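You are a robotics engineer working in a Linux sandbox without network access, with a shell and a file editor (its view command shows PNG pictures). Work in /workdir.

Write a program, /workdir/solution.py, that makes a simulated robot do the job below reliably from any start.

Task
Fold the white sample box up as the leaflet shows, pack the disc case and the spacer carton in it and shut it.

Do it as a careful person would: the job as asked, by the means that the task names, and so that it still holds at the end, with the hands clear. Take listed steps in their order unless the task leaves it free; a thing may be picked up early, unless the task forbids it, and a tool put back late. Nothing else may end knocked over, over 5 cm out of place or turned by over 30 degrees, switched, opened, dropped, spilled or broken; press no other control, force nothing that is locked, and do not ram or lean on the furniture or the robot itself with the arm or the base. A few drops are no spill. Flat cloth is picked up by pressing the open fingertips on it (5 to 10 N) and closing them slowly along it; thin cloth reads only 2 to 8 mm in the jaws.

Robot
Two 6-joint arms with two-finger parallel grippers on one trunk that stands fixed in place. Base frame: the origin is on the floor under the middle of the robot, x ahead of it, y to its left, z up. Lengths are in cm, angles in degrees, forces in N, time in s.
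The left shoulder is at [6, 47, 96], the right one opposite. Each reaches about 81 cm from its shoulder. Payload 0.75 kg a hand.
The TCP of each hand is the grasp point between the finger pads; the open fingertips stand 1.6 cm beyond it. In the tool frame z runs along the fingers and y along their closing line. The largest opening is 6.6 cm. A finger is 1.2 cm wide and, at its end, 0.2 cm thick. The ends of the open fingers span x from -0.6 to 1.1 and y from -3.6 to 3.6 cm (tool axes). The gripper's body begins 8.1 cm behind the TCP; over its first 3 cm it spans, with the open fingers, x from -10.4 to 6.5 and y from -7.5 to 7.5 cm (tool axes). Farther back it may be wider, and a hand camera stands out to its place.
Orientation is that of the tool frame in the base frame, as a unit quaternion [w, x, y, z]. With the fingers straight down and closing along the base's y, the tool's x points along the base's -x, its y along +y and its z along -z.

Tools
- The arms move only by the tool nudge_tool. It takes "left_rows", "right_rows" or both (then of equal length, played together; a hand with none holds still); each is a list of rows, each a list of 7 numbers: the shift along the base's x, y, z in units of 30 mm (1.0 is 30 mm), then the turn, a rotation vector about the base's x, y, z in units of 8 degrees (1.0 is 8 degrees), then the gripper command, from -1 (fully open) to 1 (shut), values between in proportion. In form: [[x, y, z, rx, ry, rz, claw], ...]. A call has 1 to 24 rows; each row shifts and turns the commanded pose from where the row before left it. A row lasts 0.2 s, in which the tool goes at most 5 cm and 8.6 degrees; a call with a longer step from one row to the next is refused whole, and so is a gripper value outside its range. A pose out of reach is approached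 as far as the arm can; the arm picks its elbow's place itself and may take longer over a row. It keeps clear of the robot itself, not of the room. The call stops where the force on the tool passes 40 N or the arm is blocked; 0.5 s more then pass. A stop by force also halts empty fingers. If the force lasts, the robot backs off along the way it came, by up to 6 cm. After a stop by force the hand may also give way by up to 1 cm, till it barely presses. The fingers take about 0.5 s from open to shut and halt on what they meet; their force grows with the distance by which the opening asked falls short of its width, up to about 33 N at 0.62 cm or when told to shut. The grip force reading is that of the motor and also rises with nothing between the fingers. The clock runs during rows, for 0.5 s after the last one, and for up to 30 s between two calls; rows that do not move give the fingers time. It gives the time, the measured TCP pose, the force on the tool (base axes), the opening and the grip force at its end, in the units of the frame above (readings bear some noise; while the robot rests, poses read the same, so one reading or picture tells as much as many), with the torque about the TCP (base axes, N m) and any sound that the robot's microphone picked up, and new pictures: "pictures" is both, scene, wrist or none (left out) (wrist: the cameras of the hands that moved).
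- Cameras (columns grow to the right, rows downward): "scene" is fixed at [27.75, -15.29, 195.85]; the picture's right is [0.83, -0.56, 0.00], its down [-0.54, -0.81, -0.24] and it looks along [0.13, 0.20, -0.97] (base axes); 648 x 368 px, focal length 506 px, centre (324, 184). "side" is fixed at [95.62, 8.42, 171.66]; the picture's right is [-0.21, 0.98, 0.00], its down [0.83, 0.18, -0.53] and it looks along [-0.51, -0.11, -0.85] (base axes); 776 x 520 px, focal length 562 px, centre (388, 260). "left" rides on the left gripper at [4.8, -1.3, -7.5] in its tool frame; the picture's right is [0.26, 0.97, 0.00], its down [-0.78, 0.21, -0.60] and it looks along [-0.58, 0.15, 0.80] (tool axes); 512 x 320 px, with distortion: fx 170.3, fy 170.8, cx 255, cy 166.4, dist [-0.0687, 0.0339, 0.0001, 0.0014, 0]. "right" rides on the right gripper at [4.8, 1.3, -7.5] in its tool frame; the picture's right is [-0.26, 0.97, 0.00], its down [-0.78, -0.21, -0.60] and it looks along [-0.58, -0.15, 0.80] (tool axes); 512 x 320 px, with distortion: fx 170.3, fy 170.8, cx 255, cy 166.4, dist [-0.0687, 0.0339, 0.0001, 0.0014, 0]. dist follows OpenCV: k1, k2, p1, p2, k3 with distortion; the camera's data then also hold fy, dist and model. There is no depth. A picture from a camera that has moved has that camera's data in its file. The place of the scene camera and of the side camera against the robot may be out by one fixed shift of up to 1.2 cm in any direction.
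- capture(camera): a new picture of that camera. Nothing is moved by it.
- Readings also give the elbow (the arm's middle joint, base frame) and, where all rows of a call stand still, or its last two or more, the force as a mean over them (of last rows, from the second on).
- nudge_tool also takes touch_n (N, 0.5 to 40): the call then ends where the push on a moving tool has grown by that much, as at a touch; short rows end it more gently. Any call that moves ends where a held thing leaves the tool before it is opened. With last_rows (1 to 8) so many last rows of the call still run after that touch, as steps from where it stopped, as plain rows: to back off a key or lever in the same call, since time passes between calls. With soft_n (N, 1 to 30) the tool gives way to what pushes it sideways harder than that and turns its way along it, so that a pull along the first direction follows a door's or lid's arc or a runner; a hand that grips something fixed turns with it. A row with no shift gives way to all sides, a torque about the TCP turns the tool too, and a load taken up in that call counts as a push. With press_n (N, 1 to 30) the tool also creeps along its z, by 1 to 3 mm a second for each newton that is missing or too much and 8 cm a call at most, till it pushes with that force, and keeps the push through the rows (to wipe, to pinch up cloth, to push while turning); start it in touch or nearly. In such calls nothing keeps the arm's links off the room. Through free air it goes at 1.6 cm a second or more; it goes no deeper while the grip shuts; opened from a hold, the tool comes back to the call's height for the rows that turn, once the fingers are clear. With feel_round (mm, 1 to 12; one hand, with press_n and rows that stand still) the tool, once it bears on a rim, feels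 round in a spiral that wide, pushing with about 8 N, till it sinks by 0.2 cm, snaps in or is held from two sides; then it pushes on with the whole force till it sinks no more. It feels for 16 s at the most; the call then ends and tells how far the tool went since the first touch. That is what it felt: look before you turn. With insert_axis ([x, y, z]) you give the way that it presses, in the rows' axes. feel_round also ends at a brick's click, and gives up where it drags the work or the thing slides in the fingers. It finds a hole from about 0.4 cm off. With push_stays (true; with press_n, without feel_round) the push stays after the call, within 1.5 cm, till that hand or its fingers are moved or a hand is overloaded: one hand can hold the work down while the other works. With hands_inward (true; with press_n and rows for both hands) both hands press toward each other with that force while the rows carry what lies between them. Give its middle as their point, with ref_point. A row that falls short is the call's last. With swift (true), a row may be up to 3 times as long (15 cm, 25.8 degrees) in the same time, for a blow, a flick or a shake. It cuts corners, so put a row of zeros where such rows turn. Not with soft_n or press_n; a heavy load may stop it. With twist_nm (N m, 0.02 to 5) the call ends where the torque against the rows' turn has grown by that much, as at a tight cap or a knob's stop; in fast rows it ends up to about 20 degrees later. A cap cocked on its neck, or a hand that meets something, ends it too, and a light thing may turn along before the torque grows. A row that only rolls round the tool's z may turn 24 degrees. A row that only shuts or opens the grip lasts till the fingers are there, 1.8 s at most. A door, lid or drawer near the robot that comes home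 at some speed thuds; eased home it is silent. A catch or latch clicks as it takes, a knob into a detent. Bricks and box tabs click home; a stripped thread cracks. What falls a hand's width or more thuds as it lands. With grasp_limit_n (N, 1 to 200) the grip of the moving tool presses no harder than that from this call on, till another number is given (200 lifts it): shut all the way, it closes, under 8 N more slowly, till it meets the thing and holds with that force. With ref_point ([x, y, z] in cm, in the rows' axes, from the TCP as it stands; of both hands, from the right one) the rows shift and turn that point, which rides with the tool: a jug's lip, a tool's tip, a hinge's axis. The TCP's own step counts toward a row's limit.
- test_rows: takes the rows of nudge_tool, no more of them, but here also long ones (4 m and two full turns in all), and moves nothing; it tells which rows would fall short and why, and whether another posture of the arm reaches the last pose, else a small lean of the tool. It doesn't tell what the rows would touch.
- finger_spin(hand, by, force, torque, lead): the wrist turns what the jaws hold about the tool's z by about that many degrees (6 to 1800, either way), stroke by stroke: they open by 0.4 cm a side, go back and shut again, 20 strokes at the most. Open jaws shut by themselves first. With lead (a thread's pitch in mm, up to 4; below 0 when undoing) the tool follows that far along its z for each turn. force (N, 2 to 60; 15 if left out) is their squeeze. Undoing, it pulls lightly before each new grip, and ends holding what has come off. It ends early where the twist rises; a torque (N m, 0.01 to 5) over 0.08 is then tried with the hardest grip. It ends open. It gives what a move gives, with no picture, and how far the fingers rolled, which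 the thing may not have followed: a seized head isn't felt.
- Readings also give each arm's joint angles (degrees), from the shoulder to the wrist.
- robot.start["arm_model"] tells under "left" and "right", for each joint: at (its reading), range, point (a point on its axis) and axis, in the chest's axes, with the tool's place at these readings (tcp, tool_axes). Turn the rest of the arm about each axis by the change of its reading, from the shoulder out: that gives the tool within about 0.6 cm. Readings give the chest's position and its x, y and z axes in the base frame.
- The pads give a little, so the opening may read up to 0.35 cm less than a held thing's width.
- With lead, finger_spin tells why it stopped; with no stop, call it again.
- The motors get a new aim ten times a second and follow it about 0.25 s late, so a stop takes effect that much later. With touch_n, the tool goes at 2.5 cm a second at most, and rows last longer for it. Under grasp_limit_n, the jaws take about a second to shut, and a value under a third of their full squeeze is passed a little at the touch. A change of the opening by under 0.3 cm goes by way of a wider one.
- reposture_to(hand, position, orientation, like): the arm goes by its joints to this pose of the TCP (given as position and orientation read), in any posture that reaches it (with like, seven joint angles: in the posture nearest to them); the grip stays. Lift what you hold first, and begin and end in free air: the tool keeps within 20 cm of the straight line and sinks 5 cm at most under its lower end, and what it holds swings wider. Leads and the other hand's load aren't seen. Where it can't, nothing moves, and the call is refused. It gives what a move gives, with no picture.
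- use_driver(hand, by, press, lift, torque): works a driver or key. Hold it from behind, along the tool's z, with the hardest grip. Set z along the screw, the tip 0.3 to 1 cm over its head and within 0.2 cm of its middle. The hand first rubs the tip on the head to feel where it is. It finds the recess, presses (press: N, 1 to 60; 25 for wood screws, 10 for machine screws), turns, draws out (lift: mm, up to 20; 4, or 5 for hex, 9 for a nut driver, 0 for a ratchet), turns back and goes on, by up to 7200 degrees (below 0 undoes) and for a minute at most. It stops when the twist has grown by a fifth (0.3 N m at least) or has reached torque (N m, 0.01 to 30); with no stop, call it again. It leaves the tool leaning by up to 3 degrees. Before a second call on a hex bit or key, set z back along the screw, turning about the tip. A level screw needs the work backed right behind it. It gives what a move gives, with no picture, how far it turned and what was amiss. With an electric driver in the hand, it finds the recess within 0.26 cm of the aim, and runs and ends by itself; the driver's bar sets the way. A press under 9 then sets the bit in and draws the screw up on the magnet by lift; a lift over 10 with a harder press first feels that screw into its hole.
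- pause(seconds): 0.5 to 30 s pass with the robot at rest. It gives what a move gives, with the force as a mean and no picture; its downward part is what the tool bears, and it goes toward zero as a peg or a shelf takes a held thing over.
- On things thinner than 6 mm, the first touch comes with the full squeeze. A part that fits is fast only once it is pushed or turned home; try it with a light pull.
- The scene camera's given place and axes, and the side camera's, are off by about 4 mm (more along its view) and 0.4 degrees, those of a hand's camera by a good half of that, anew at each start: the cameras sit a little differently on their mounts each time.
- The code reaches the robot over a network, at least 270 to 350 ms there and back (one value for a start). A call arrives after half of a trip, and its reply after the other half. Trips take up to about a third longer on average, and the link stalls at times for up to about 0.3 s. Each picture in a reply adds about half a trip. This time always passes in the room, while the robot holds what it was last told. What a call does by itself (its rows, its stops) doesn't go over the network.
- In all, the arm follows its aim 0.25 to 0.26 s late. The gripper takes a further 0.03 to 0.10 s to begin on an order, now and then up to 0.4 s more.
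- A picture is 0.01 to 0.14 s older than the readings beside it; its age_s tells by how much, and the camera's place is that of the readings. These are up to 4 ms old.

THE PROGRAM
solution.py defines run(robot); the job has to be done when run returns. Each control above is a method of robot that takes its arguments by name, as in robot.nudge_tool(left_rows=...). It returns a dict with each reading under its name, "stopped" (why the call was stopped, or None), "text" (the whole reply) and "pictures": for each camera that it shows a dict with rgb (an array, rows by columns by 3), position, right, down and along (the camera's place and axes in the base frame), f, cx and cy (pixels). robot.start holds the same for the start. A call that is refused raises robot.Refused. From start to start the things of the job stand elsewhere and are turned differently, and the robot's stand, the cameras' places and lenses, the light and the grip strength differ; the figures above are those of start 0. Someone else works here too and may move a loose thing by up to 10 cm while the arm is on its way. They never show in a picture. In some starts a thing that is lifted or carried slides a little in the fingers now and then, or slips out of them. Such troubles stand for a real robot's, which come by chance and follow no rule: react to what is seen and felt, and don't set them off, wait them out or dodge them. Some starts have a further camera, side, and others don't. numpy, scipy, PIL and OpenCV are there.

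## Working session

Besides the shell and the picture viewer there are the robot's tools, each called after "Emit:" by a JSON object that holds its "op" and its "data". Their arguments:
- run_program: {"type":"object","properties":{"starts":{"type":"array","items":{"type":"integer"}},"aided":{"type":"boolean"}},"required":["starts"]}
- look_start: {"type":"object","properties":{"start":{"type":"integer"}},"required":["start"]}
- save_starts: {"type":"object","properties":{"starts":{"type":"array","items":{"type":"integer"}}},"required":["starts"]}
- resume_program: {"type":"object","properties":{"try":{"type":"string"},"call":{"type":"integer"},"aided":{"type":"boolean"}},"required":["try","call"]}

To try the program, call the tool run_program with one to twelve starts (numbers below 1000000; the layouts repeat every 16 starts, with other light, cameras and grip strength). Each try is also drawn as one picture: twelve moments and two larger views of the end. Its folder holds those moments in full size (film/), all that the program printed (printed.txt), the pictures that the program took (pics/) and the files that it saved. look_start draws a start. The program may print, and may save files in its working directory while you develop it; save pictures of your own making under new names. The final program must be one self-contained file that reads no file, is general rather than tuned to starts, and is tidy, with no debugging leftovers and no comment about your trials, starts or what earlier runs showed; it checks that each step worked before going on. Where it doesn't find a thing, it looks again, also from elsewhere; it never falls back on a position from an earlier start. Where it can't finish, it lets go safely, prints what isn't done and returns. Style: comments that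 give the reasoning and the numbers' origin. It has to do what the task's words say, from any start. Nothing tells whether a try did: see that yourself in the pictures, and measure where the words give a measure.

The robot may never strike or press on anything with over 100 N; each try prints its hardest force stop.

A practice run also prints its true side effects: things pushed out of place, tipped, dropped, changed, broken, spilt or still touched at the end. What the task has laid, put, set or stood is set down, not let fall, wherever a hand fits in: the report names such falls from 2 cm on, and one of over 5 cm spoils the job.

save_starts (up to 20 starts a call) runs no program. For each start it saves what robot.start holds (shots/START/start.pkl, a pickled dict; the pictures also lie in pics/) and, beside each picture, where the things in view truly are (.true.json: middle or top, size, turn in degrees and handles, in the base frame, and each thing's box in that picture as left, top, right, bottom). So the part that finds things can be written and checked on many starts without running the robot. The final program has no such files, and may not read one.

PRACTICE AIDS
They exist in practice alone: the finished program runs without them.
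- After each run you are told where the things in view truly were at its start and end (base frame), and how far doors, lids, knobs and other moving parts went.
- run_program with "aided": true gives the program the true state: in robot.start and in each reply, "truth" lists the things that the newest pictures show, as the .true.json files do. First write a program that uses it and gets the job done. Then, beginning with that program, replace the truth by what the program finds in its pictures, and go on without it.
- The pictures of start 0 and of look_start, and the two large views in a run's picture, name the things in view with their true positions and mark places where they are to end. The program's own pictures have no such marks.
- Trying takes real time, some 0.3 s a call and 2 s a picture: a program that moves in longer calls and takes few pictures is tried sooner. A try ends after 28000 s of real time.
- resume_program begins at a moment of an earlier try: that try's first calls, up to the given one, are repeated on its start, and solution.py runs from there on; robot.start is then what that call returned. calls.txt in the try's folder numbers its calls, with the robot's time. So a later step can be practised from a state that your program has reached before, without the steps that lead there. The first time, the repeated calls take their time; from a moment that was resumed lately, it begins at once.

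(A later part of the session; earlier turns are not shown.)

```bash
cd /workdir; cat src/f_plan.py src/g_ways.py
```

```text
# ---------------------------------------------------------------- planning

# The gripper as balls: centre (tool axes, from the point between the fingertips) and radius.
BODY = np.array([(0, 4.9, -12, 2.8), (0, -4.9, -12, 2.8), (0, 0, -12.5, 3.2), (-8.3, 0, -12.9, 3.2),
                 (-4, 0, -14, 3), (4.4, 0, -9.8, 2.3), (0, 0, -17, 3.5), (0, 0, -22, 4)])
FINGERS = np.array([(0, s * 0.6 * r, z, r) for s in (1, -1) for z, r in ((-0.7, 0.6), (-3, 1.2), (-6.5, 1.9))])
RADII = np.r_[FINGERS[:, 3], BODY[:, 3], 3.5, 3.5, 3.5, 4.5]      # the last four: forearm and elbow
IS_BODY = slice(len(FINGERS), len(FINGERS) + len(BODY))
DOWN = frame(-EZ, EY)


def hand_balls(p, R, gap):
    """Centres of the balls of fingers and gripper, for one pose or an array of them."""
    apart = np.r_[np.sign(FINGERS[:, 1]), np.zeros(len(BODY))][:, None] * EY / 2
    local = np.vstack([FINGERS, BODY])[:, :3] + apart * np.asarray(gap)[..., None, None]
    return p[..., None, :] + local @ np.swapaxes(R, -1, -2)


def arm_balls(hand, elbow):
    wrist = hand[..., -1:, :]
    return np.concatenate([hand, wrist + (elbow[..., None, :] - wrist) * vec(0.25, 0.5, 0.75, 1)[:, None]], -2)


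def between(a, b):
    """The least clearance between two arms, each given as the centres of its balls."""
    distance = np.linalg.norm(a[..., :, None, :] - b[..., None, :, :], axis=-1)
    return (distance - RADII[:, None] - RADII).min((-1, -2))


class Solid:
    """A convex obstacle, as the planes (normal, offset) that bound it in its own frame."""

    def __init__(self, planes, centre=np.zeros(3), axes=np.eye(3)):
        planes = np.array(planes, float)
        planes /= np.linalg.norm(planes[:, :3], axis=1)[:, None]
        self.normals = planes[:, :3] @ axes.T
        self.offsets = planes[:, 3] + self.normals @ centre

    @classmethod
    def block(cls, size, centre, axes=np.eye(3)):
        return cls([(*(s * e), half) for e, half in zip(np.eye(3), vec(*size) / 2) for s in (1, -1)], centre, axes)

    def distance(self, points):
        return (points @ self.normals.T - self.offsets).max(-1)


# The robot's own platform, which carries the arms, and the column under it.
TRUNK = {"platform": Solid.block((60, 140, 8), vec(-10, 0, 88)), "column": Solid.block((22, 22, 84), vec(0, 0, 42))}


class Role:
    """The ways in which one hand could do its part of a step.

    Each way is a cost, its settings, and the poses (place, axes, opening) that it passes in the
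    box frame. Ways on which the gripper would meet the table or a standing panel are dropped.
    """

    def __init__(self, ways, angles):
        p, R, gap = (np.array([[pose[i] for pose in poses] for _, _, poses in ways]) for i in range(3))
        balls, walls = hand_balls(p, R, gap), standing(angles)[::2]
        body, radii = balls[:, :, IS_BODY], RADII[IS_BODY]
        keep = np.flatnonzero((body[..., 2] - radii).min((1, 2)) > 0.6)
        keep = [i for i in keep if not len(walls) or (cdist(body[i].reshape(-1, 3), walls).min(1)
                                                      .reshape(-1, len(radii)) > radii + 0.3).all()]
        self.p, self.R, self.balls = p[keep], R[keep], balls[keep]
        self.cost = np.array([ways[i][0] for i in keep], float)
        self.settings = [ways[i][1] for i in keep]


class Planner(Rig):
    """Chooses hands and postures, and takes the hands there without meeting anything."""

    def __init__(self, robot):
        super().__init__(robot)
        self.solids = dict(TRUNK)
        self.table = None       # the part of its top that has been seen, as a Solid

    def clearance(self, balls, radii=RADII, ignore=()):
        return np.min([(solid.distance(balls) - radii).min(-1) for name, solid in self.solids.items() if name not in ignore], 0)

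    def options(self, hand, role, box, least, ignore):
        """The ways that this hand can take with the box at that place: index, cost and balls."""
        arm, (B, c) = self.arms[hand], box
        q, elbow, reach = arm.ik(role.p @ B.T + c, B @ role.R)
        q = q - arm.error
        low = np.maximum(arm.limits[:, 0] + 0.12, [-9, -9, -9, -9, 0.3, -9])    # a straight wrist is singular
        # What is to spare, in cm; a radian at a joint counts as 12.
        spare = np.minimum(reach - 0.7, 12 * np.minimum(q - low, arm.limits[:, 1] - 0.12 - q).min(-1)).min(-1)
        index = np.flatnonzero((spare > least) & (np.abs(np.diff(q, axis=1)).max((1, 2), initial=0) < 2))
        balls = arm_balls(role.balls[index] @ B.T + c, elbow[index])
        spare = np.minimum(spare[index], self.clearance(balls, ignore=ignore).min(-1, initial=99) - 0.8)
        # A finger that presses on the blank needs the table under it.
        over = -self.table.distance(balls[:, :, [0, 3]]).min(-1)
        spare = np.minimum(spare, np.where(role.p[index, :, 2] < 0.5, over, 99).min(-1, initial=99))
        cost = role.cost[index] + 3 * np.exp(-spare / 2) + 0.2 * np.abs(q[index, :, 3]).mean(1)
        order = [i for i in np.argsort(cost) if spare[i] > least]
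        return index[order], cost[order], balls[order]

    def plan(self, roles, box=None, least=0.0, ignore=()):
        """The cheapest (hand, settings) for each of one or two roles, or None. The second of two
        hands keeps still at its last pose while the first one works."""
        box, found = box or self.tracker.box(), []
        for hands in (HANDS, HANDS[::-1]):
            index, cost, balls = self.options(hands[0], roles[0], box, least, ignore)
            if len(index) and len(roles) == 1:
                found.append((cost[0], [(hands[0], roles[0].settings[index[0]])]))
            elif len(index):
                index2, cost2, balls2 = self.options(hands[1], roles[1], box, least, ignore)
                for i in range(min(len(index), 12) if len(index2) else 0):
                    apart = between(balls[i, None, ::2], balls2[:60, -1:]).min(1)
                    total = np.where(apart > 2, cost[i] + cost2[:60] + 3 * np.exp(1 - apart / 2), np.inf)
                    j = total.argmin()
                    if total[j] < np.inf:
                        found.append((total[j], [(hands[0], roles[0].settings[index[i]]), (hands[1], roles[1].settings[index2[j]])]))
        return min(found, key=lambda f: f[0])[1] if found else None

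    def world(self, p=None, R=None, opening=None, load=None):
        """A waypoint given in the box frame, in the base frame."""
        B, c = self.tracker.box()
        return (None if p is None else c + B @ p, None if R is None else B @ R, opening, None if load is None else B @ load)

    def local(self, hand):
        B, c = self.tracker.box()
        p, R = self.arms[hand].pose()
        return (p - c) @ B, B.T @ R

    def go(self, hand, *way, **options):
        self.move(hand, *(self.world(*point) for point in way), **options)

    def balls(self, hand, q):
        arm = self.arms[hand]
        p, R, _, points = arm.links(q + arm.error)
        return arm_balls(hand_balls(p, R, arm.gap), points[2])

    def travel(self, hand, p, R, opening=None, margin=0.0):
        """Goes to a pose by the joints, with shoulder and elbow drawn up as far as is needed to
        pass everything. margin is room for what the hand holds."""
        arm, other = self.arms[hand], HANDS[hand == "left"]
        goal, _, reach = arm.ik(p, R)
        if reach < 0:
            raise Failed("a pose is out of the %s arm's reach" % hand)
        goal, first = goal - arm.error, arm.q if arm.aim is None else arm.goal
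        B, c = self.tracker.box()
        walls, partner = standing(self.tracker.angles()) @ B.T + c, self.balls(other, self.arms[other].q)
        radii, routes = RADII + margin * (np.arange(len(RADII)) < len(FINGERS)), []
        for lift, tuck in ((0, 0), (0.12, 0), (0.25, 0), (0.45, 0.2), (0.7, 0.4), (0.5, 0.7), (1, 0.8), (1.2, 0.4)):
            bump = vec(0, -lift, tuck, 0, 0, 0)
            corners = [first, first + bump, goal + bump, goal]
            route = np.vstack([np.linspace(a, b, int(np.abs(b - a).max() / 0.09) + 2)[1:]
                               for a, b in zip(corners, corners[1:]) if np.abs(b - a).max() > 0] or [goal])
            balls = np.array([self.balls(hand, q) for q in [first, *route]])
            room = np.min([self.clearance(balls, radii), between(balls, partner) - 1, (balls[..., 2] - radii).min(1) - TABLE - 1.5,
                           [(cdist(b, walls).min(1, initial=99) - radii).min() for b in balls]], 0)
            legal = (route > arm.limits[:, 0]).all() and (route < arm.limits[:, 1]).all()
            lack = max(0, min(room[0] - 0.2, room[-1] - 0.2, 2.5) - room.min())
            routes.append((lack + 9 * (not legal), len(routes), route))
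            if legal and not lack:
                break
        if arm.aim is None:
            self.swing(hand, arm.q)
        opening = arm.opening if opening is None else opening
        rows = [row for q in min(routes)[2] for row in arm.rows_to(q, opening, np.zeros(3))]
        self.play({hand: rows + arm.rows_to_rest()})

    def park(self, *hands):
        """High beside its own shoulder, a hand is out of the cameras' and the other hand's way."""
        for hand in hands:
            arm = self.arms[hand]
            p = arm.shoulder + vec(21, -8 * np.sign(arm.shoulder[1]), 9)
            if np.linalg.norm(arm.pose()[0] - p) > 3:
                self.travel(hand, p, DOWN, OPEN)

# ---------------------------------------------------------------- the hands' poses at the box

SIDES = ("left side", "right side")
EARS = tuple(f"{side} {end} ear" for end in ("back", "front") for side in ("left", "right"))
LID_FLAPS = ("tuck", "left wing", "right wing")
HOVER = 7.0
# For each kind of flap: its depth, where along its hinge it has that depth, and how far inside
# the hinge the planted fingertip stands (for the inner wall: on the narrow top of the wall).
EDGES = {"side": (5.11, np.arange(-7, 7.1, 1.75), 1.05), "inner": (4.94, (-2.2, 0, 2.2), 0.4),
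         "wing": (4.32, np.arange(20.5, 28.6, 2), 1.2), "tuck": (4.31, np.arange(-6, 6.1, 2), 1.2)}


def edge_of(flap):
    return EDGES[flap.split()[-1]]


def straddle(flap, settings, inset, tilt, gap, lift=0.0):
    """The pose with one fingertip planted inset inside a flap's hinge, and the other one a gap
    away toward the flap, raised by the angle tilt."""
    along, lean, flip = settings
    _, hinge, out, _ = PANELS[flap]
    axis = cross(out, EZ)
    planted = hinge * (1 - np.abs(axis)) + along * np.abs(axis) - inset * out + (CARD / 2 + lift) * EZ
    R = rot(axis, tilt) @ rot(out, lean) @ frame(-EZ, flip * out)
    corner = 0.48 * R[:, 0] * -np.sign(R[2, 0]) if lean else 0      # a leaning tip stands on its corner
    return planted + flip * R[:, 1] * gap / 2 - corner, R, gap


def straddle_role(flap, angles):
    _, spots, inset = edge_of(flap)
    stations = (inset, 0, OPEN, HOVER), (inset, 0, OPEN), (inset, 20, 6), (inset, 40, 5), (5.5, 0, OPEN), (5.5, 42, 4), (4, 42, 3)
    return Role([(0.1 * abs(along - np.mean(spots)) + 0.2 * abs(lean), s, [straddle(flap, s, *at) for at in stations])
                 for along in spots for lean in (0, -8, 8) for flip in (1, -1) for s in [(along, lean, flip)]], angles)


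def pinch_role(flaps, angles):
    """The fingers on both faces of an upright flap, 2.2 cm down from its edge."""
    ways = []
    for flap in flaps:
        (depth, spots, _), (_, hinge, out, _), (M, t) = edge_of(flap), PANELS[flap], fold(angles)[flap]
        axis = np.abs(cross(out, EZ))
        for along in spots[::2]:
            p = M @ (hinge * (1 - axis) + along * axis + (depth - 2.2) * out) + t
            for lean in (0, -15, 15, -30, 30):
                for flip in (1, -1):
                    R = M @ rot(EZ, lean) @ frame(-out, flip * EZ)
                    ways.append((abs(lean) / 20 + np.linalg.norm(p) / 8, (flap, p, R), [(p + 5 * EZ, R, 3), (p, R, 3)]))
    return Role(ways, angles)


def hold_role(spots, gap, angles):
    """Both fingertips pressed on the blank at one of the spots (x, y, cost)."""
    ways = []
    for x, y, cost in spots:
        for yaw in range(0, 360, 30):
            for lean in (0, -18, 18, -33, 33):
                R = rot(EZ, yaw) @ rot(EY, lean) @ DOWN
                p = vec(x, y, CARD + 0.48 * abs(R[2, 0]))
                fingers = hand_balls(p, R, gap)[:len(FINGERS)]
                if (cdist(fingers, standing(angles)).min(1, initial=9) > FINGERS[:, 3] + 0.5).all():
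                    ways.append((cost + abs(lean) / 30, (p, R, gap), [(p + HOVER * EZ, R, gap), (p, R, gap)]))
    return Role(ways, angles)


def against(point, normal, R, top):
    """The pose in which the shut fingers, tips near point, just touch a panel through that point
    from the side that its normal points to. The panel ends at the height top."""
    corners = np.array([(x, y, 0) for x in (-0.48, 0.48) for y in (-0.24, 0.24)]) @ R.T
    flanks = np.array([(x, y, -1) for x in (-0.35, 0.22) for y in (-0.39, 0.39)]) @ R.T
    rims = corners + flanks * ((top - point[2] - corners[:, 2]) / flanks[:, 2]).clip(0)[:, None]
    return point - normal * (np.vstack([corners, rims]) @ normal).min(), R, 0.0


def ear_pose(ear, R, side, angle, lift=0.0):
    """The shut fingers on the outer face of an ear that is folded by angle."""
    M, t = fold({PANELS[ear][0]: side, ear: angle})[ear]
    _, hinge, out, _ = PANELS[ear]
    point, top = (M @ vec(np.sign(hinge[0]) * x, hinge[1] + 3.7 * out[1], 0) + t for x in (12.5, 14.07))
    p, R, gap = against(point, -M[:, 2], R, top[2])
    return p + lift * EZ, R, gap


def ear_role(ear, angles):
    ways = []
    for lean, toward in [(0, 0)] + [(lean, toward) for lean in (15, 28) for toward in range(0, 360, 45)]:
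        for yaw in range(0, 360, 60):
            R = rot(rot(EZ, toward) @ EX, lean) @ rot(EZ, yaw) @ DOWN
            stations = (-15, 4), (-15, 0), (45, 0), (90, 0), (150, 0), (70, 4)
            ways.append((lean / 12, R, [ear_pose(ear, R, 90, *at) for at in stations]))
    return Role(ways, angles)


def front_pose(settings, u, z, tilt, gap):
    """The outer fingertip u in front of the front wall's hinge at the height z, with the hand
    leaning outward by tilt, so that the inner fingertip is the higher one."""
    along, lean, flip = settings
    R = rot(EX, tilt) @ rot(EY, lean) @ frame(-EZ, flip * EY)
    return vec(along, -9.15 - u, z + 0.48 * abs(R[2, 0])) + flip * R[:, 1] * gap / 2, R, gap


def front_lift(settings, angle):
    """The outer finger as a ramp under the front wall, which stands at angle."""
    radius = np.interp(angle, (0, 40), (5.2, 4.1))
    c, s = np.cos(np.radians(angle)), np.sin(np.radians(angle))
    return front_pose(settings, radius * c + CARD / 2 * s, radius * s + 0.15, 32, OPEN)


def front_roll(settings, angle):
    """The outer fingertip on the upright front wall, and the inner one on the inner wall, 3 cm
    from its hinge, when that wall has been rolled over by angle (180: home)."""
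    c, s = np.cos(np.radians(angle)), np.sin(np.radians(angle))
    u, z = -0.69 - 3 * s + CARD / 2 * c, 5.24 + 3 * c + CARD / 2 * s
    tilt = np.radians(np.interp(angle, (70, 90, 130), (32, 22, 0)))
    gap = (CARD / 2 - u) / np.cos(tilt)
    return front_pose(settings, CARD / 2, z - gap * np.sin(tilt), np.degrees(tilt), gap)


def front_role(angles):
    return Role([(0.5 * abs(along) + abs(lean) / 8, s, [front_pose(s, 7, HOVER, 32, OPEN), front_pose(s, 7, 0.2, 32, OPEN),
                  front_lift(s, 45), front_lift(s, 90), front_roll(s, 120), front_roll(s, 180), front_pose(s, 1, HOVER, 0, 3)])
                 for along in (-2, 0, 2) for lean in (0, -10, 10, -20, 20) for flip in (1, -1) for s in [(along, lean, flip)]], angles)


def make_roles():
    """For each step, in the leaflet's order, what it asks of one hand or of two."""
    angles, roles = dict.fromkeys(SIDES, 90), {}
    for side in SIDES:
        roles[side] = [straddle_role(side, {**angles, side: 0})]
    for ear in EARS:
        far = -np.sign(PANELS[ear][1][1])
        roles[ear] = [ear_role(ear, angles), hold_role([(x, far * y, y > 9) for x in (-3.5, 0, 3.5) for y in (2, 5, 11.5)], 5.0, angles)]
        angles[ear] = 85
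    roles["inner"] = [straddle_role("inner", angles)]
    roles["front"] = [front_role(angles), hold_role([(x, y, abs(y - 3.5)) for x in (-2, 0, 2) for y in (2.5, 4, 5.5)], 2.0, angles)]
    angles.update(front=90, top=90, inner=90)
    for flap in LID_FLAPS:
        roles[flap] = [straddle_role(flap, angles)]
        angles[flap] = 95
    return roles
```

```bash
cd /workdir; cat src/h_fold.py; cat dev/common.py dev/e.py dev/devlib.py dev/build.sh dev/last.sh
```

```text
# ---------------------------------------------------------------- folding

PRESS = 24.0     # a planted fingertip holds about half of this sideways


def peak_for(rest, hinges=1):
    """A crease springs back to five eighths of the angle that it was bent to, less 9 degrees."""
    return (rest + 9 * hinges) / 0.625


class Folder(Planner):
    """The steps that fold the blank."""

    def __init__(self, robot):
        super().__init__(robot)
        self.roles = make_roles()
        self.todo = list(self.roles)

    def choose(self, step):
        """Hands and settings for a step. If none will do, the box is moved to where some will."""
        for _ in range(4):
            plan = self.plan(self.roles[step])
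            if plan:
                self.park(*(hand for hand in HANDS if hand not in dict(plan)))
                return plan
            self.relocate([step] + [other for other in self.todo if other != step and other in self.roles])
        raise Failed("no hand reaches the %s" % step)

    def handles(self):
        return [flap for flap in SIDES + LID_FLAPS if self.tracker.angles()[flap] > 60]

    def find_place(self, steps, pinch):
        """The nearest place to which the box can be drawn and where most of the next steps can be
        done: the boxes on the way there, the hand and the settings of its pinch."""
        B, c = self.tracker.box()
        outline = marks(fold(self.tracker.angles()))[0][::3]
        footing = np.array([(x, y, 0) for x in (-5, 5) for y in (-5, 11)])

        def room(box):
            return min(self.clearance(outline @ box[0].T + box[1], 0) - 2, -self.table.distance(footing @ box[0].T + box[1]).max())

        moves = [(x, y, yaw) for x in range(-24, 25, 2) for y in range(-30, 31, 3) for yaw in range(-60, 61, 10)]
        least, best, most = min(0, room((B, c)) - 0.01), None, 0
        for x, y, yaw in sorted(moves, key=lambda m: np.hypot(np.hypot(m[0], m[1]), 0.3 * m[2])):
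            end = rot(EZ, yaw) @ B, c + vec(x, y, 0)
            if not (30 < end[1][0] < 54 and abs(end[1][1]) < 25) or room(end) < 0:
                continue
            if not all(self.plan(self.roles[step], end, 1.0) for step in steps[most::-1]):
                continue
            way = [(rot(EZ, s * yaw) @ B, c + s * vec(x, y, 0)) for s in np.linspace(0, 1, 8)]
            if min(map(room, way)) < least:
                continue
            pinches = []
            for hand in HANDS:
                costs = np.full((len(way), len(pinch.cost)), np.inf)
                for row, box in zip(costs, way):
                    index, cost, _ = self.options(hand, pinch, box, 0, ())
                    row[index] = cost
                pinches.append((costs.max(0).min(), hand, costs.max(0).argmin()))
            cost, hand, index = min(pinches)
            if cost < np.inf:
                best, most = (way, hand, pinch.settings[index]), most + 1
                while most < len(steps) and self.plan(self.roles[steps[most]], end, 1.0):
                    most += 1
                if most == len(steps):
                    break
        self.found = most
        return best

    def relocate(self, steps):
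        """Draws the box over the table by one of its upright flaps."""
        place = self.handles() and self.find_place(steps, pinch_role(self.handles(), self.tracker.angles()))
        if not place:
            raise Failed("the box cannot be brought to where a hand reaches the %s" % steps[0])
        way, hand, (flap, p, R) = place
        self.park(HANDS[hand == "left"])
        self.approach(hand, p + 5 * EZ, R, 3.5)
        self.go(hand, (p,), (None, None, 0), (), (), (), grasp_limit_n=25)
        self.move(hand, *((c + B @ (p + 0.1 * EZ), B @ R) for B, c in way), step=1)
        self.settle(hand, within=0.3)
        self.note("drawn", hand, self.found)
        self.tracker.put(*way[-1])
        self.go(hand, (None, None, 3.5), (), (p + 5 * EZ,))
        self.measure(hand, {flap: (self.tracker.angles()[flap], 3)}, 1.5)

    def approach(self, hand, p, R, opening):
        """Takes a hand to a pose in free air by the box, and corrects it by its own camera."""
        if self.arms[hand].aim is None or np.linalg.norm(self.local(hand)[0] - p) > 3 or np.trace(self.local(hand)[1].T @ R) < 2.8:
            self.travel(hand, *self.world(p, R)[:2], opening)
        self.go(hand, (p, R, opening))
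        self.sight(hand, p, R)

    def sight(self, hand, p, R):
        for _ in range(3):
            self.settle(hand, *self.world(p, R)[:2])
            self.look(hand)
            if np.linalg.norm(self.local(hand)[0] - p) < 0.35:
                break

    def measure(self, hand, guesses, slid=0.5):
        """Finds the box again, and the angles of hinges given as name: (guess, spread)."""
        self.tracker.disturb(slid, 3 * slid)
        for hinge, (guess, spread) in guesses.items():
            self.tracker.expect(hinge, guess, spread)
        if slid > 0.6:
            self.look("scene")
        view = self.look(hand)
        for hinge, (guess, spread) in guesses.items():
            self.tracker.scan(view, hinge, guess, spread)

    def bent(self, flap):
        angles = self.tracker.angles()
        return angles[flap] + (angles["top"] if flap == "inner" else 0)

    def guess(self, flap, angle, spread):
        if flap == "inner":
            return {"top": (0.4 * angle, 0.5 * spread), "inner": (0.6 * angle, spread)}
        return {flap: (angle, spread)}

    def level(self, hand, flap, pose, tilt):
        """Rolls the pressed hand until the outer fingertip only just bears on the table. The
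        torque about the TCP tells how the load is shared. Returns the tilt that was found."""
        arm, axis = self.arms[hand], self.tracker.box()[0] @ cross(PANELS[flap][2], EZ)
        below = False       # whether the outer tip has been felt to bear
        for _ in range(14):
            outer = 0.5 + 100 * axis @ self.reply[hand + "_moment"] / (PRESS * arm.gap)
            below |= outer > 0.3
            if below and outer < 0.3 or tilt < -7:
                break
            tilt += (0.5 if outer > 0.75 else 0.25) if below else -0.7
            self.go(hand, pose(tilt), ())
        return tilt

    def stroke(self, hand, flap, settings, grip):
        """Plants one fingertip inside the hinge, nips the flap's edge with the other one and rolls
        the hand over the planted tip. Only friction carries the edge. It is scarcest at 14 to 17
        degrees, where the crease begins to yield, so the hand goes slowly there; what little set a
        slipped stroke leaves lets the next one get the fingertip under the edge."""
        arm, (depth, _, inset), angle = self.arms[hand], edge_of(flap), self.bent(flap)
        inset += 0.85 * (flap == "inner" and angle > 6)     # now on the front wall, so that both hinges bend
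        span = inset + depth * np.cos(np.radians(angle))
        tilt, wide = -3 if angle < 6 else -0.5, min(OPEN, span + 0.6 + angle / 30)
        grip = np.interp(angle, (6, 25), (grip, 7))

        def pose(tilt, gap=wide, lift=0.0):
            return straddle(flap, settings, inset, tilt, gap, lift)[:2]

        self.approach(hand, *pose(tilt, wide, 1.5 + depth * np.sin(np.radians(angle))), wide)
        self.sight(hand, *pose(tilt, wide, 0.8))
        self.go(hand, pose(tilt), (None, None, None, -np.interp(angle, (6, 25), (PRESS, 14)) * EZ), (), step=0.4)
        if angle < 6:
            tilt = self.level(hand, flap, pose, tilt)
        self.go(hand, (None, None, span - 1.5), pose(tilt, (span + wide) / 2), pose(tilt, span), (), (), (),
                grasp_limit_n=5 if angle < 6 else grip)
        gap, peak = min(span, arm.gap + 0.1), 0
        self.note("shut", hand, span)
        if angle > 6 or arm.gap > span - 0.8:
            # From about 30 degrees on the edge slides up the finger as the jaws shut.
            while angle > 22 and gap > 1.3 and arm.gap < arm.opening + 0.5:
                gap = max(1.2, min(gap, arm.gap) - 1.2)
                self.go(hand, (*pose(0, gap + 0.6), gap + 0.6), (*pose(0, gap), gap), (), ())
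                self.note("gap", hand, gap)
            gap = min(span, arm.gap + 0.1)
            self.go(hand, pose(tilt + 1, gap), pose(tilt + 2.5, gap))
            slow = np.r_[2.5, 2.5, 4, 6, 8, np.arange(10, 18, 0.7)] if angle < 6 else vec(5, 8, 12, 17)
            for tilts in (tilt + slow, (19, 22, 25, 28), (31, 34, 37, 40)):
                self.go(hand, *(pose(t, gap * (1 - 0.05 * (t / 33) ** 2)) for t in tilts), grasp_limit_n=grip)
                self.note("tilt", hand, tilts[-1])
                tilt = tilts[-1]
                if gap > 2 and self.reply[hand + "_grip_force"] < 3:
                    break
                peak = 120 if gap < 2 else angle + 1.2 * tilt
        gap = arm.gap
        if gap < 2:
            self.go(hand, pose(0, gap), step=1)
            tilt = 0
        self.go(hand, (*pose(tilt, gap), None, 0 * EZ), (*pose(tilt, gap, 0.3), gap + 0.5), (*pose(tilt, gap + 1, 1), min(OPEN, gap + 1.5)),
                (*pose(tilt, OPEN, 2.5), OPEN), pose(0, OPEN, 5.5))
        rest = max(angle, 0.625 * peak - 9 * (1 + 0.5 * (flap == "inner")))
        self.measure(hand, self.guess(flap, rest, 8), 1.0 if peak > 90 else 0.4)

    def overbend(self, hand, flap, settings, peak):
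        """Plants one fingertip as far inside the hinge as the jaws allow, and with the other one
        presses the standing flap down toward it. The lever is two thirds of that inset, which
        keeps the hand's tilt under 42 degrees."""
        depth, angle = edge_of(flap)[0], self.bent(flap)
        double = flap == "inner"        # its two hinges act like one between them, above the board
        shift, rise = (0.35, 0.35) if double else (0, 0)
        inset = min(5.0 if double else 5.6, 6.1 - (depth + shift) * np.cos(np.radians(angle)))
        lever, inward = 0.67 * inset - CARD / 2 - rise, -PANELS[flap][2]
        if inset < depth - 0.3:         # the flap's edge would meet the planted finger
            peak = min(peak, 157)

        def pose(tilt, gap, lift=0.0):
            return straddle(flap, settings, inset + shift, tilt, gap, lift)

        self.approach(hand, *pose(3, OPEN, 6.2))
        self.go(hand, pose(3, OPEN, 0.7))
        self.go(hand, pose(3, OPEN), (None, None, None, -18 * EZ), step=0.4)
        way = []
        for theta in np.radians(np.arange(peak, angle, -6)[::-1]):
            side = CARD / 2 + rise
            x, z = inset + lever * np.cos(theta) + side * np.sin(theta), rise + lever * np.sin(theta) - side * np.cos(theta) - CARD / 2
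            help_ = 2 * np.sin(theta) * np.clip((np.degrees(theta) - angle) / 40, 0, 1)
            way.append((*pose(np.degrees(np.arctan2(z, x)), np.hypot(x, z)), help_ * inward - 18 * EZ))
        self.go(hand, *way, (), step=1, grasp_limit_n=200)
        self.note("over", hand, peak)
        self.take(self.robot.pause(seconds=8))
        self.note("held", hand, peak)
        self.go(hand, *((*point[:3], -10 * EZ) for point in way[::-2]), (None, None, None, 0 * EZ), step=1)
        self.go(hand, pose(20, 6.2, 1), pose(3, OPEN, 3), pose(3, OPEN, 6.2), (pose(3, OPEN, 6.5)[0] + 3 * inward,))
        self.measure(hand, self.guess(flap, max(angle, 0.625 * peak - 9 * (1 + double)), 6), 1.0)

    def crease(self, flap, goal):
        """Bends a flap that lies flat until it stays at the angle goal."""
        extra = 0
        for attempt in range(12):
            angle = self.bent(flap)
            if angle > goal - 4:
                return
            (hand, settings), = self.choose(flap)
            try:
                if angle < 50:
                    self.stroke(hand, flap, settings, (12, 11, 13, 10)[attempt % 4])
                else:
                    self.overbend(hand, flap, settings, min(178, peak_for(goal, 1 + (flap == "inner")) + extra))
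                    extra += min(4, goal - self.bent(flap))
            except Stopped:
                self.withdraw(hand)
                self.measure(hand, self.guess(flap, angle + 10, 15), 1.5)
        raise Failed("the %s would not stay folded" % flap)

    def hold(self, hand, p, R, gap):
        """Presses the blank to the table with both fingertips."""
        self.approach(hand, p + HOVER * EZ, R, gap)
        self.go(hand, (p + 0.7 * EZ,))
        self.go(hand, (p,), (None, None, None, -14 * EZ), step=0.4)

    def let_go(self, hand):
        self.go(hand, (None, None, None, 0 * EZ), (self.local(hand)[0] + HOVER * EZ,))

    def push(self, hand, poses, limit=6.0):
        """Follows poses against a resistance. The arm gives way by up to a centimetre for 3 N, so
        the force that it is missing is added as it goes, up to limit."""
        arm = self.arms[hand]
        for pose in poses:
            J = arm.fk(arm.q)[2][:3]
            miss = (arm.target()[0] - arm.pose()[0]) * [1, 1, 0]
            load = arm.load + 0.7 * np.linalg.solve(J / STIFFNESS @ J.T, miss)
            self.move(hand, (*self.world(*pose)[:3], load * min(1, limit / (np.linalg.norm(load) + 1e-9))), step=1)
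            self.note("push", hand, np.linalg.norm(arm.load))

    def fold_ear(self, ear, goal=84):
        """One hand holds the floor down while the other one pushes the ear round."""
        (hand, R), (holder, spot) = self.choose(ear)
        self.park(hand) if self.in_way(hand, holder, spot) else None
        if not self.arms[holder].load.any() or np.linalg.norm(self.local(holder)[0] - spot[0]) > 1:
            self.hold(holder, *spot)
        peak = peak_for(goal)
        for _ in range(3):
            angle, side = (self.tracker.angles()[name] for name in (ear, PANELS[ear][0]))
            self.approach(hand, *ear_pose(ear, R, side, angle - 18, 3.5))
            self.go(hand, *(ear_pose(ear, R, side, a) for a in np.arange(angle - 18, 130, 15)))
            self.push(hand, [ear_pose(ear, R, side, peak)] * 3, 3)
            self.go(hand, *((*ear_pose(ear, R, side, a), 0 * EZ) for a in np.arange(peak, 62, -15)), ear_pose(ear, R, side, 65, 4))
            self.measure(hand, {ear: (goal, 7), PANELS[ear][0]: (side, 2)}, 0.2)
            if self.tracker.angles()[ear] > goal - 8:
                break
            peak += goal - self.tracker.angles()[ear]
        else:
            raise Failed("the %s would not stay folded" % ear)
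        self.let_go(holder)

    def in_way(self, hand, holder, spot):
        arm = self.arms[holder]
        q = arm.ik(*self.world(*spot)[:2])[0] - arm.error
        return between(self.balls(hand, self.arms[hand].q), self.balls(holder, q)) < 9

    def lock_front(self):
        """Raises the front wall with the outer finger, then rolls the inner wall over the ears
        with the inner finger and squeezes its tabs into the slots."""
        (hand, settings), (holder, spot) = self.choose("front")
        self.park(hand) if self.in_way(hand, holder, spot) else None
        self.hold(holder, *spot)
        self.approach(hand, *front_pose(settings, 7, HOVER, 32, OPEN))
        self.sight(hand, *front_pose(settings, 6.8, 1.2, 32, OPEN)[:2])
        self.go(hand, front_pose(settings, 6.5, 0.12, 32, OPEN), (*front_pose(settings, 5.0, 0.12, 32, OPEN), -2 * EZ), step=0.4, grasp_limit_n=20)
        self.note("ramp", hand, 0)
        self.go(hand, *((*front_lift(settings, a), 0 * EZ) for a in (4, 8, 14, 22, 30, 40)), step=0.5)
        self.note("lift", hand, 40)
        self.push(hand, [front_lift(settings, a) for a in (55, 70, 82, 90, 90)])
        self.look(hand)
        self.push(hand, [front_roll(settings, a) for a in (70, 85, 100, 115, 130, 145, 160, 172, 180)], 8)
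        self.go(hand, (None, None, 0), (), (), ())
        self.note("squeezed", hand, 0)
        p, R, _ = front_roll(settings, 180)
        self.go(hand, (p, R, 2.6, 0 * EZ), (), (p + 5 * EZ,), (None, None, OPEN))
        self.measure(hand, {name: (90, 5) for name in ("front", "top", "inner")}, 0.4)
        self.let_go(holder)
def note(g,tag,h,v):
    a=g.arms[h]; B,c=g.tracker.box()
    print('   #%d %s %.1f'%(g.robot.n,tag,v),'gap %.2f g%.0f'%(a.gap,g.reply[h+'_grip_force']),'F',(a.force@B).round(0),'miss',(a.pose()[0]-a.target()[0])@B,fmt(g.robot.angles()))
Folder.note=note
USE_TRUTH=True
_measure=Folder.measure
def measure(g,hand,guesses,*a,**k):
    _measure(g,hand,guesses,*a,**k); A=g.tracker.angles(); T=g.robot.angles(); b=g.robot.T.get('box')
    print('#%d measured'%g.robot.n,*['%s guess %.0f seen %.1f+-%.1f true %.1f;'%(n,v[0],A[n],np.degrees(g.tracker.P[g.tracker.index(n),g.tracker.index(n)]**.5),T.get(n,-99)) for n,v in guesses.items()],'fit %.2f %d'%g.fit,b and 'box off %s %.1f'%(g.tracker.x[:2]-b['centre'][:2],np.degrees(g.tracker.x[3])-b['yaw']))
    if USE_TRUTH:
        for n in HINGES:
            if n in T and abs(T[n]-A[n])>3: g.tracker.expect(n,T[n],1.5)
    save(g,str(g.robot.n),True)
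Folder.measure=measure
_choose=Folder.choose
def choose(g,*roles,**k):
    r=_choose(g,*roles,**k); print('#%d chose'%g.robot.n,*[(h,s if isinstance(s,tuple) and np.isscalar(s[0]) else (s[0],-s[1][:,2],s[1][:,1]) if isinstance(s,tuple) else (-s[:,2],s[:,1])) for h,s in r]); return r
Folder.choose=choose
def calib(g,h,pts):
    a=g.arms[h]; rng=np.random.default_rng(0); other=HANDS[h=='left']; g.park(other)
    for x,y in pts:
        Rs=[rot(EZ,rng.uniform(-180,180))@DOWN@rot(EY,rng.uniform(5,30)) for i in range(40)]; p=vec(x,y,rng.uniform(5,9))
        role=Role([(rng.uniform(0,3),R,[(p,R,OPEN)]) for R in Rs],{}); i=g.options(h,role,g.tracker.box(),1,())[0]
        if len(i): g.travel(h,*g.world(p,role.settings[i[0]])[:2],OPEN); g.look(h)
def truth_things(g):
    for n,size in (('disc case',(12.8,5.4,2.3)),('spacer carton',(11.5,5,2.2)),('leaflet',(42,19.3,26.5))):
        t=g.robot.T.get(n)
        if t: g.solids[n]=Solid.block(size,vec(*t['centre']),rot(EZ,t['yaw']))
def setup(robot,cls):
    g=begin(robot,cls); g.quiet=1
    if not g.resumed:
        truth_box(g); g.table=Solid([(-1,0,0,-24)]); g.park(*HANDS); g.look('scene')
        truth_things(g)
        calib(g,'left',[(0,14),(8,10),(-6,10),(0,25),(0,0)]); calib(g,'right',[(0,-14),(8,-10),(-6,-10),(0,0),(-5,5)]); save(g,'cal')
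    truth_things(g); return g

import builtins
_lines=[]
def print(*a):
    _lines.append(' '.join(map(str,a)))
def flush(n=3):
    open('out.txt','w').write('\n'.join(_lines)+'\n'); builtins.print('\n'.join(l[:200] for l in _lines[-n:]))
def run(robot):
    g=setup(robot,Folder)
    try:
        while g.todo:
            first=[s for s in g.todo[:2] if s in SIDES and g.plan(g.roles[s])]
            step=first[0] if first else g.todo[0]
            print('=====',step)
            if step in SIDES: g.crease(step,87)
            elif step in EARS: g.fold_ear(step)
            elif step=='inner': g.crease(step,88)
            elif step=='front': g.lock_front()
            else: g.crease(step,95)
            g.todo.remove(step); save(g,step.replace(' ','_'))
    except Failed as e: print('FAILED',e)
    finally: g.robot.dump(); flush(1)

# ================================================================ development only
import pickle, base64, zlib, time
np.set_printoptions(precision=2,suppress=True,linewidth=220)
TN={'front wall':'front','wall top':'top','inner wall':'inner','back wall':'back','lid flap':'tuck','left lid wing':'left wing','right lid wing':'right wing'}
def short(n):
    n=n.replace('white sample box','box').replace('box ',''); return TN.get(n,n)
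class Spy:
    """Wraps the robot: keeps truth, counts calls, logs."""
    def __init__(s,robot):
        s.robot=robot; s.start=robot.start; s.Refused=robot.Refused; s.T={}; s.n=0; s.L=[]; s.rig=None; s.note(robot.start)
    def note(s,r):
        for t in r.get('truth') or []: s.T[short(t['name'])]=t
    def __getattr__(s,name):
        f=getattr(s.robot,name)
        def g(**kw):
            r=f(**kw); s.n+=1; s.note(r)
            if name!='capture':
                extra=[x for x in r['text'].split('\n') if not x.startswith(('left_','right_','chest','t:','stops so far','right joints','left joints'))]
                if extra: print('   #%d'%s.n,' | '.join(extra)[:260])
                if s.rig: s.L.append(dict(n=s.n,name=name,r={k:v for k,v in r.items() if k not in('pictures','text','truth')},hands=[h for h in HANDS if h+'_rows' in kw or kw.get('hand')==h],
                    arms={h:dict(aim=a.aim,goal=a.goal,heading=a.heading,load=a.load,error=a.error) for h,a in s.rig.arms.items()}))
            return r
        return g
    def dump(s): pickle.dump((s.start.get('arm_model'),s.L),open('log.pkl','wb'))
    def angles(s): return {k:t['now'] for k,t in s.T.items() if 'now' in t}
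def fmt(d,lim=0.7): return ' '.join('%s=%.0f'%(''.join(w[0] for w in k.split()).upper() if ' ' in k else k,v) for k,v in d.items() if abs(v)>lim)
def W(g,*p):
    B,c=g.tracker.box(); return c+B@vec(*p)
def inbox(g,p):
    B,c=g.tracker.box(); return (p-c)@B
def rep(g,h,tag=''):
    a=g.arms[h]; B,c=g.tracker.box(); p,R=a.pose(); T=g.robot.T.get('box')
    print('#%d'%g.robot.n,tag,h[0],'tip',inbox(g,p),'miss',(p-a.target()[0])@B,'F',(a.force@B).round(1),'gap',a.gap,g.reply[h+'_grip_force'],fmt(g.robot.angles()),T and (T['centre'][:2],T['yaw'],T['tilt']))
def truth_angles(g,sd=1.):
    for k,v in g.robot.angles().items():
        if k in HINGES: g.tracker.expect(k,v,sd if abs(v)>.5 else .2)
def truth_box(g):
    T=g.robot.T['box']; g.tracker.x[:4]=[*T['centre'][:2],74,np.radians(T['yaw'])]
def draw(g,view,name):
    im=view.rgb[...,::-1].astype('u1'); im=cv2.resize(im,None,fx=2,fy=2,interpolation=cv2.INTER_CUBIC); uv,found,_=g.tracker.last
    for u,f in zip(uv,found): cv2.circle(im,(int(u[0]*2+1),int(u[1]*2+1)),1,(0,200,0) if f else (0,0,255),-1)
    cv2.imwrite(name+'.jpg',im)
def begin(robot,cls=None):
    spy=Spy(robot); cls=cls or Rig
    if 'STATE' in globals() and robot.start['t']>0:
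        d,spy.n,T=dec(pickle.loads(zlib.decompress(base64.b64decode(STATE))),{}); g=cls.__new__(cls); g.__dict__.update(d); g.robot=spy; spy.T={**T,**spy.T}; g.resumed=True; g.roles=make_roles()
    else: g=cls(spy); g.resumed=False
    spy.rig=g; return g
def save(g,name,quiet=False):
    r=g.robot; d={k:v for k,v in g.__dict__.items() if k not in('robot','roles')}; d['reply']={k:v for k,v in d['reply'].items() if k not in('pictures','truth')}
    open('state_%s.pkl'%name,'wb').write(dumps((d,r.n,r.T))); quiet or print('STATE',name,'call',r.n)
def enc(o,memo):
    if type(o).__name__ in('Arm','Tracker','Item','Solid') :
        if id(o) not in memo: memo[id(o)]=m={'__cls__':type(o).__name__}; m.update({k:enc(v,memo) for k,v in o.__dict__.items()})
        return memo[id(o)]
    if isinstance(o,dict): return {k:enc(v,memo) for k,v in o.items()}
    if isinstance(o,(list,tuple)): return type(o)(enc(v,memo) for v in o)
    return o
def dec(o,memo):
    if isinstance(o,dict) and '__cls__' in o:
        if id(o) not in memo:
            c=globals()[o['__cls__']]; memo[id(o)]=m=c.__new__(c); m.__dict__.update({k:dec(v,memo) for k,v in o.items() if k!='__cls__'})
        return memo[id(o)]
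    if isinstance(o,dict): return {k:dec(v,memo) for k,v in o.items()}
    if isinstance(o,(list,tuple)): return type(o)(dec(v,memo) for v in o)
    return o
def dumps(o): return pickle.dumps(enc(o,{}))
_look=Rig.look
def look(g,camera,*a,**k):
    arm=g.arms.get(camera); p0=arm and inbox(g,arm.pose()[0]); T=g.tracker
    v=_look(g,camera,*a,**k); draw(g,v,'v%03d%s'%(g.robot.n,camera[0]))
    if g.__dict__.get('quiet'): pass
    elif arm: print('   look#%d'%g.robot.n,camera[0],'%.2f %d'%g.fit,'moved',inbox(g,arm.pose()[0])-p0,'mount',T.x[T.at[camera]][:3],'%.2f'%np.trace(T.P[T.at[camera],T.at[camera]])**.5)
    else: print('   look#%d'%g.robot.n,camera,'%.2f %d'%g.fit,T.x[:3],np.degrees(T.x[3]).round(1))
    return v
Rig.look=look
#!/bin/bash
# build.sh [statefile]
cd /workdir; cat src/[a-y]_*.py dev/devlib.py dev/common.py dev/e.py > solution.py
if [ -n "$1" ]; then python -c "
import sys,zlib,base64
print('STATE=%r'%base64.b64encode(zlib.compress(open(sys.argv[1],'rb').read())).decode())" $1 >> solution.py; fi
python -c "import ast;ast.parse(open('solution.py').read())"
#!/bin/bash
cd /workdir; d=$(ls -dt runs/* | head -1); echo $d; cat $d/out.txt | sed 's/np.float64//g; s/array//g; s/  */ /g' | cut -c1-${1:-200}
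```

View /workdir/start0/pics/000_side.png

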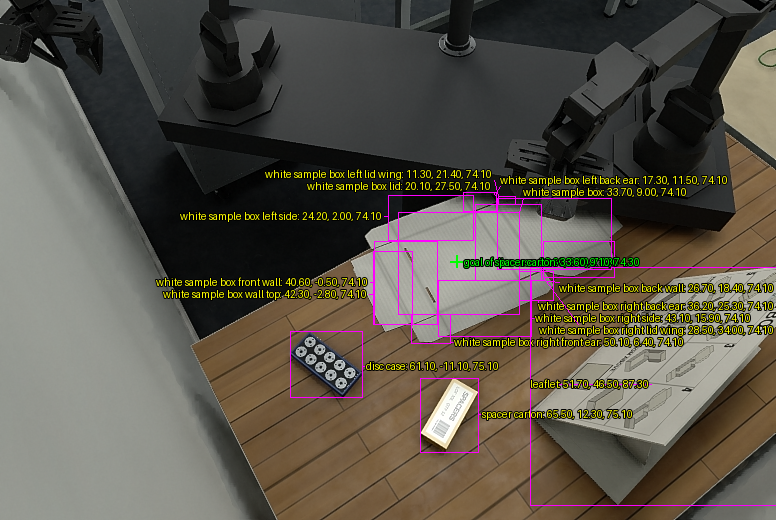

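```bash
cd /workdir; ls runs/043_start5 | head -30; ls runs/043_start5/film; ls runs/043_start5/*.png; cat dev/fake.py dev/head.py dev/mont.py; grep -n -A25 "===== front" runs/043_start5/out.txt | cut -c1-250
```

```text
calls.txt
film
film.png
log.pkl
out.txt
pics
printed.txt
solution.py
state_393.pkl
state_415.pkl
state_431.pkl
state_446.pkl
state_462.pkl
state_476.pkl
state_492.pkl
state_513.pkl
state_526.pkl
state_538.pkl
state_547.pkl
state_585.pkl
state_606.pkl
state_619.pkl
state_636.pkl
state_648.pkl
state_662.pkl
state_674.pkl
state_688.pkl
state_704.pkl
state_718.pkl
state_736.pkl
00_545s.png
01_638s.png
02_750s.png
03_834s.png
04_975s.png
05_1112s.png
06_1198s.png
07_1374s.png
08_1563s.png
09_1627s.png
10_1815s.png
11_1889s.png
runs/043_start5/film.png
# kinematic dry run of solution.py: python dev/fake.py START [angle]
import sys,json,pickle,os,copy
src=open('/workdir/solution.py').read(); exec(src)
s=int(sys.argv[1]); st=pickle.load(open(f'/workdir/shots/{s%16}/start.pkl','rb')); st['truth']=sum((json.load(open(f'/workdir/shots/{s%16}/pics/000_{c}.true.json'))['things'] for c in st['pictures']),[])
os.makedirs('/tmp/fake',exist_ok=True); os.chdir('/tmp/fake')
class Fake:
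    class Refused(Exception): pass
    def __init__(s):
        s.start=st; s.r={k:v for k,v in st.items() if k not in('pictures','truth')}; s.a={h:Arm(h,st) for h in HANDS}; s.c={h:s.a[h].fk(s.a[h].q)[:2] for h in HANDS}; s.q={h:s.a[h].q for h in HANDS}
    def set(s,h,near=None):
        a=s.a[h]; p,R=s.c[h]; q,_,sp=a.ik(p,R)
        if sp<0 or (q<a.limits[:,0]).any() or (q>a.limits[:,1]).any(): print('FAKE: out of reach',h,q); return
        s.q[h]=q; q=q-a.slack(q)[0]; p,R,_=a.fk(q); x,y,z,w=Rotation.from_matrix(R).as_quat()
        s.r.update({h+'_position':p-R@TIP,h+'_orientation':[w,x,y,z],h+'_joint angles':np.insert(np.degrees(q),2,0)})
    def out(s,**k):
        s.r['t']+=1
        for t in st['truth']:
            if 'now' in t and len(sys.argv)>2: t['now']=float(sys.argv[2])
        return dict(s.r,stopped=None,text='t:',truth=st['truth'],**{'pictures':{},**k})
    def nudge_tool(s,**k):
        for h in HANDS:
            for row in k.get(h+'_rows',[]):
                assert len(k[h+'_rows'])<=24 and np.linalg.norm(row[:3])<=5/3 and np.linalg.norm(row[3:6])<=8.6/8
                p,R=s.c[h]; R1=turn(np.radians(row[3:6])*8)@R; s.c[h]=p-R@TIP+3*np.array(row[:3])+R1@TIP,R1; s.set(h); s.r[h+'_opening']=3.3*(1-row[6])
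        return s.out()
    def reposture_to(s,hand,position,orientation,like):
        R=Rotation.from_quat(np.roll(orientation,-1)).as_matrix(); s.c[hand]=np.array(position)+R@TIP,R; s.set(hand,np.radians(like)[JOINTS]); return s.out()
    def pause(s,seconds): return s.out()
    def capture(s,camera): return s.out(pictures={camera:st['pictures'][camera]})
Tracker.update=lambda s,v:(setattr(s,'last',([],[],0)),s.aim(v),(1.,100))[2]
Tracker.find_fingers=lambda s,v:None
def fm(g,hand,guesses,*a,**k):
    for n,(v,sd) in guesses.items(): g.tracker.expect(n,max(v,g.tracker.angles()[n]+25) if v<50 else v,1)
    print('measured',{n:round(g.tracker.angles()[n]) for n in guesses})
Folder.measure=fm; Folder.note=lambda *a:None
Folder.level=lambda g,h,f,p,t,pr:t
run(Fake())
import glob,pickle,json,sys
for f in sorted(glob.glob('/workdir/src/[a-y]_*.py')): exec(compile(open(f).read(),f,'exec'))
np.set_printoptions(precision=2,suppress=True,linewidth=200)
def start(s): return pickle.load(open(f'/workdir/shots/{s}/start.pkl','rb'))
def truth(s):
    T={}
    for c in start(s)['pictures']:
        for t in json.load(open(f'/workdir/shots/{s}/pics/000_{c}.true.json'))['things']: T[t['name']]=t
    return T
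import sys,cv2,glob,numpy as np,os
# usage: mont.py cols scale gain files...
cols=int(sys.argv[1]); sc=float(sys.argv[2]); gam=float(sys.argv[3]); fs=sys.argv[4:]
ims=[]
for f in fs:
    im=cv2.imread(f); im=(255*(im/255.)**gam).astype(np.uint8)
    im=cv2.resize(im,None,fx=sc,fy=sc,interpolation=cv2.INTER_CUBIC if sc>1 else cv2.INTER_AREA)
    cv2.putText(im,os.path.basename(f)[:-4],(4,14),0,.5,(0,0,255),1); ims.append(im)
h=max(i.shape[0] for i in ims); w=max(i.shape[1] for i in ims)
ims=[cv2.copyMakeBorder(i,0,h-i.shape[0],0,w-i.shape[1],cv2.BORDER_CONSTANT) for i in ims]
while len(ims)%cols: ims.append(ims[0]*0)
cv2.imwrite('/workdir/dev/a.png',np.vstack([np.hstack(ims[j:j+cols]) for j in range(0,len(ims),cols)]))
62:===== front
63-   #544 drawn 4.0 gap 0.18 g33 F [ 0. -0. -1.] miss [0.01 0.1  0.19] inner=93 top=2 LBE=98 LS=74 back=-2 RFE=81 LFE=82 lid=2 RBE=78 RS=73
64-#547 measured left side guess 76 seen 72.3+-1.0 true 74.6; fit 0.83 177 box off [-0.36  0.7 ] 1.2
65-#547 chose ('right', (0, -10, 1)) ('left', (array([2.  , 4.  , 0.45]), array([0.  , 0.31, 0.95]), array([-1.,  0.,  0.])))
66-   #566 ramp 0.0 gap 6.60 g0 F [-2. -6.  5.] miss [ 0.63 -0.78  0.07] inner=93 top=1 LBE=98 LS=75 RFE=81 LFE=82 RBE=78 RS=73
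67-   #567 lift 40.0 gap 6.60 g1 F [-1. -8. -2.] miss [ 1.07 -2.07 -0.92] inner=93 top=1 LBE=98 LS=75 front=18 RFE=81 LFE=82 RBE=78 RS=73
68-   #568 push 6.0 gap 6.60 g1 F [ -1. -10.   1.] miss [ 1.56 -2.26 -0.73] inner=93 top=1 LBE=98 LS=75 front=27 RFE=81 LFE=82 RBE=78 RS=73
69-   #569 push 6.0 gap 6.60 g1 F [ -4. -14.   6.] miss [ 1.92 -2.47 -0.3 ] inner=93 top=1 LBE=98 LS=75 front=38 RFE=81 LFE=82 RBE=78 RS=73
70-   #570 push 6.0 gap 6.60 g0 F [ -4. -14.  12.] miss [ 2.06 -2.02  0.69] inner=93 top=1 LBE=98 LS=75 front=54 RFE=81 LFE=82 RBE=78 RS=73
71-   #571 push 6.0 gap 6.55 g0 F [ 9. -3.  9.] miss [ 1.75 -0.37  1.76] inner=87 top=1 LBE=98 LS=75 front=80 RFE=91 LFE=88 RBE=78 RS=74
72-   #572 push 6.0 gap 6.55 g0 F [ 5. -3.  8.] miss [ 1.73 -0.74  1.6 ] inner=87 top=1 LBE=98 LS=75 front=75 RFE=84 LFE=85 RBE=78 RS=74
73-   #574 push 8.0 gap 4.32 g0 F [ 2. -4.  6.] miss [ 1.19 -0.79  1.43] inner=86 top=1 LBE=98 LS=74 front=76 RFE=85 LFE=85 RBE=78 RS=74
74-   #575 push 8.0 gap 4.16 g0 F [ 4. -2. 11.] miss [ 1.21 -0.38  1.76] inner=85 LBE=98 LS=74 front=80 RFE=89 LFE=87 RBE=78 RS=74
75-   #576 push 8.0 gap 3.98 g0 F [ 2. -4. 12.] miss [ 1.21 -0.29  2.  ] inner=84 LBE=98 LS=75 front=80 RFE=88 LFE=86 RBE=78 RS=74
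76-   #577 push 8.0 gap 3.77 g2 F [4. 1. 9.] miss [1.04 0.16 2.28] inner=87 LBE=98 LS=75 front=85 RFE=95 LFE=94 RBE=78 RS=75
77-   #578 push 8.0 gap 3.29 g2 F [ 5.  3. 11.] miss [0.83 0.68 2.52] inner=89 top=1 LBE=98 LS=77 front=89 RFE=103 LFE=101 RBE=78 RS=77
78-   #579 push 8.0 gap 2.76 g3 F [-1. -0. 15.] miss [0.77 0.61 3.07] inner=92 top=1 LBE=98 LS=78 front=88 RFE=101 LFE=100 RBE=78 RS=78
79-   #580 push 8.0 gap 2.14 g4 F [-1. -2. 20.] miss [0.76 0.65 3.44] inner=93 top=1 LBE=98 LS=78 front=88 RFE=100 LFE=99 RBE=78 RS=78
80-   #581 push 8.0 gap 1.45 g2 F [-4. -4. 21.] miss [0.75 0.72 3.62] inner=94 top=1 LBE=98 LS=79 front=89 RFE=89 LFE=100 RBE=78 RS=79
81-   #582 push 8.0 gap 0.99 g3 F [ 0.  1. 23.] miss [0.76 0.9  3.65] inner=94 top=1 LBE=98 LS=80 front=91 RFE=91 LFE=102 RBE=78 RS=79
82-   #583 squeezed 0.0 gap 0.53 g20 F [-1. -1. 23.] miss [0.82 0.78 3.65] inner=94 top=4 LBE=98 LS=82 front=91 RFE=94 LFE=103 RBE=78 RS=80
83-#585 measured front guess 90 seen 90.0+-5.0 true 52.4; top guess 90 seen 90.0+-5.0 true 1.5; inner guess 90 seen 90.0+-5.0 true 93.5; fit 0.00 11 box off [-0.95 -0.11] -1.7
84-STATE front call 586
85-===== tuck
86-#587 chose ('left', (np.float64(0.0), 0, 1))
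87-   #601 shut 5.5 gap 5.43 g3 F [ 1. -1. 17.] miss [-0.24 -0.02 -0.12] inner=94 top=2 LBE=98 LS=81 front=52 back=-1 RFE=82 LFE=82 lid=1 RBE=78 RS=80
```

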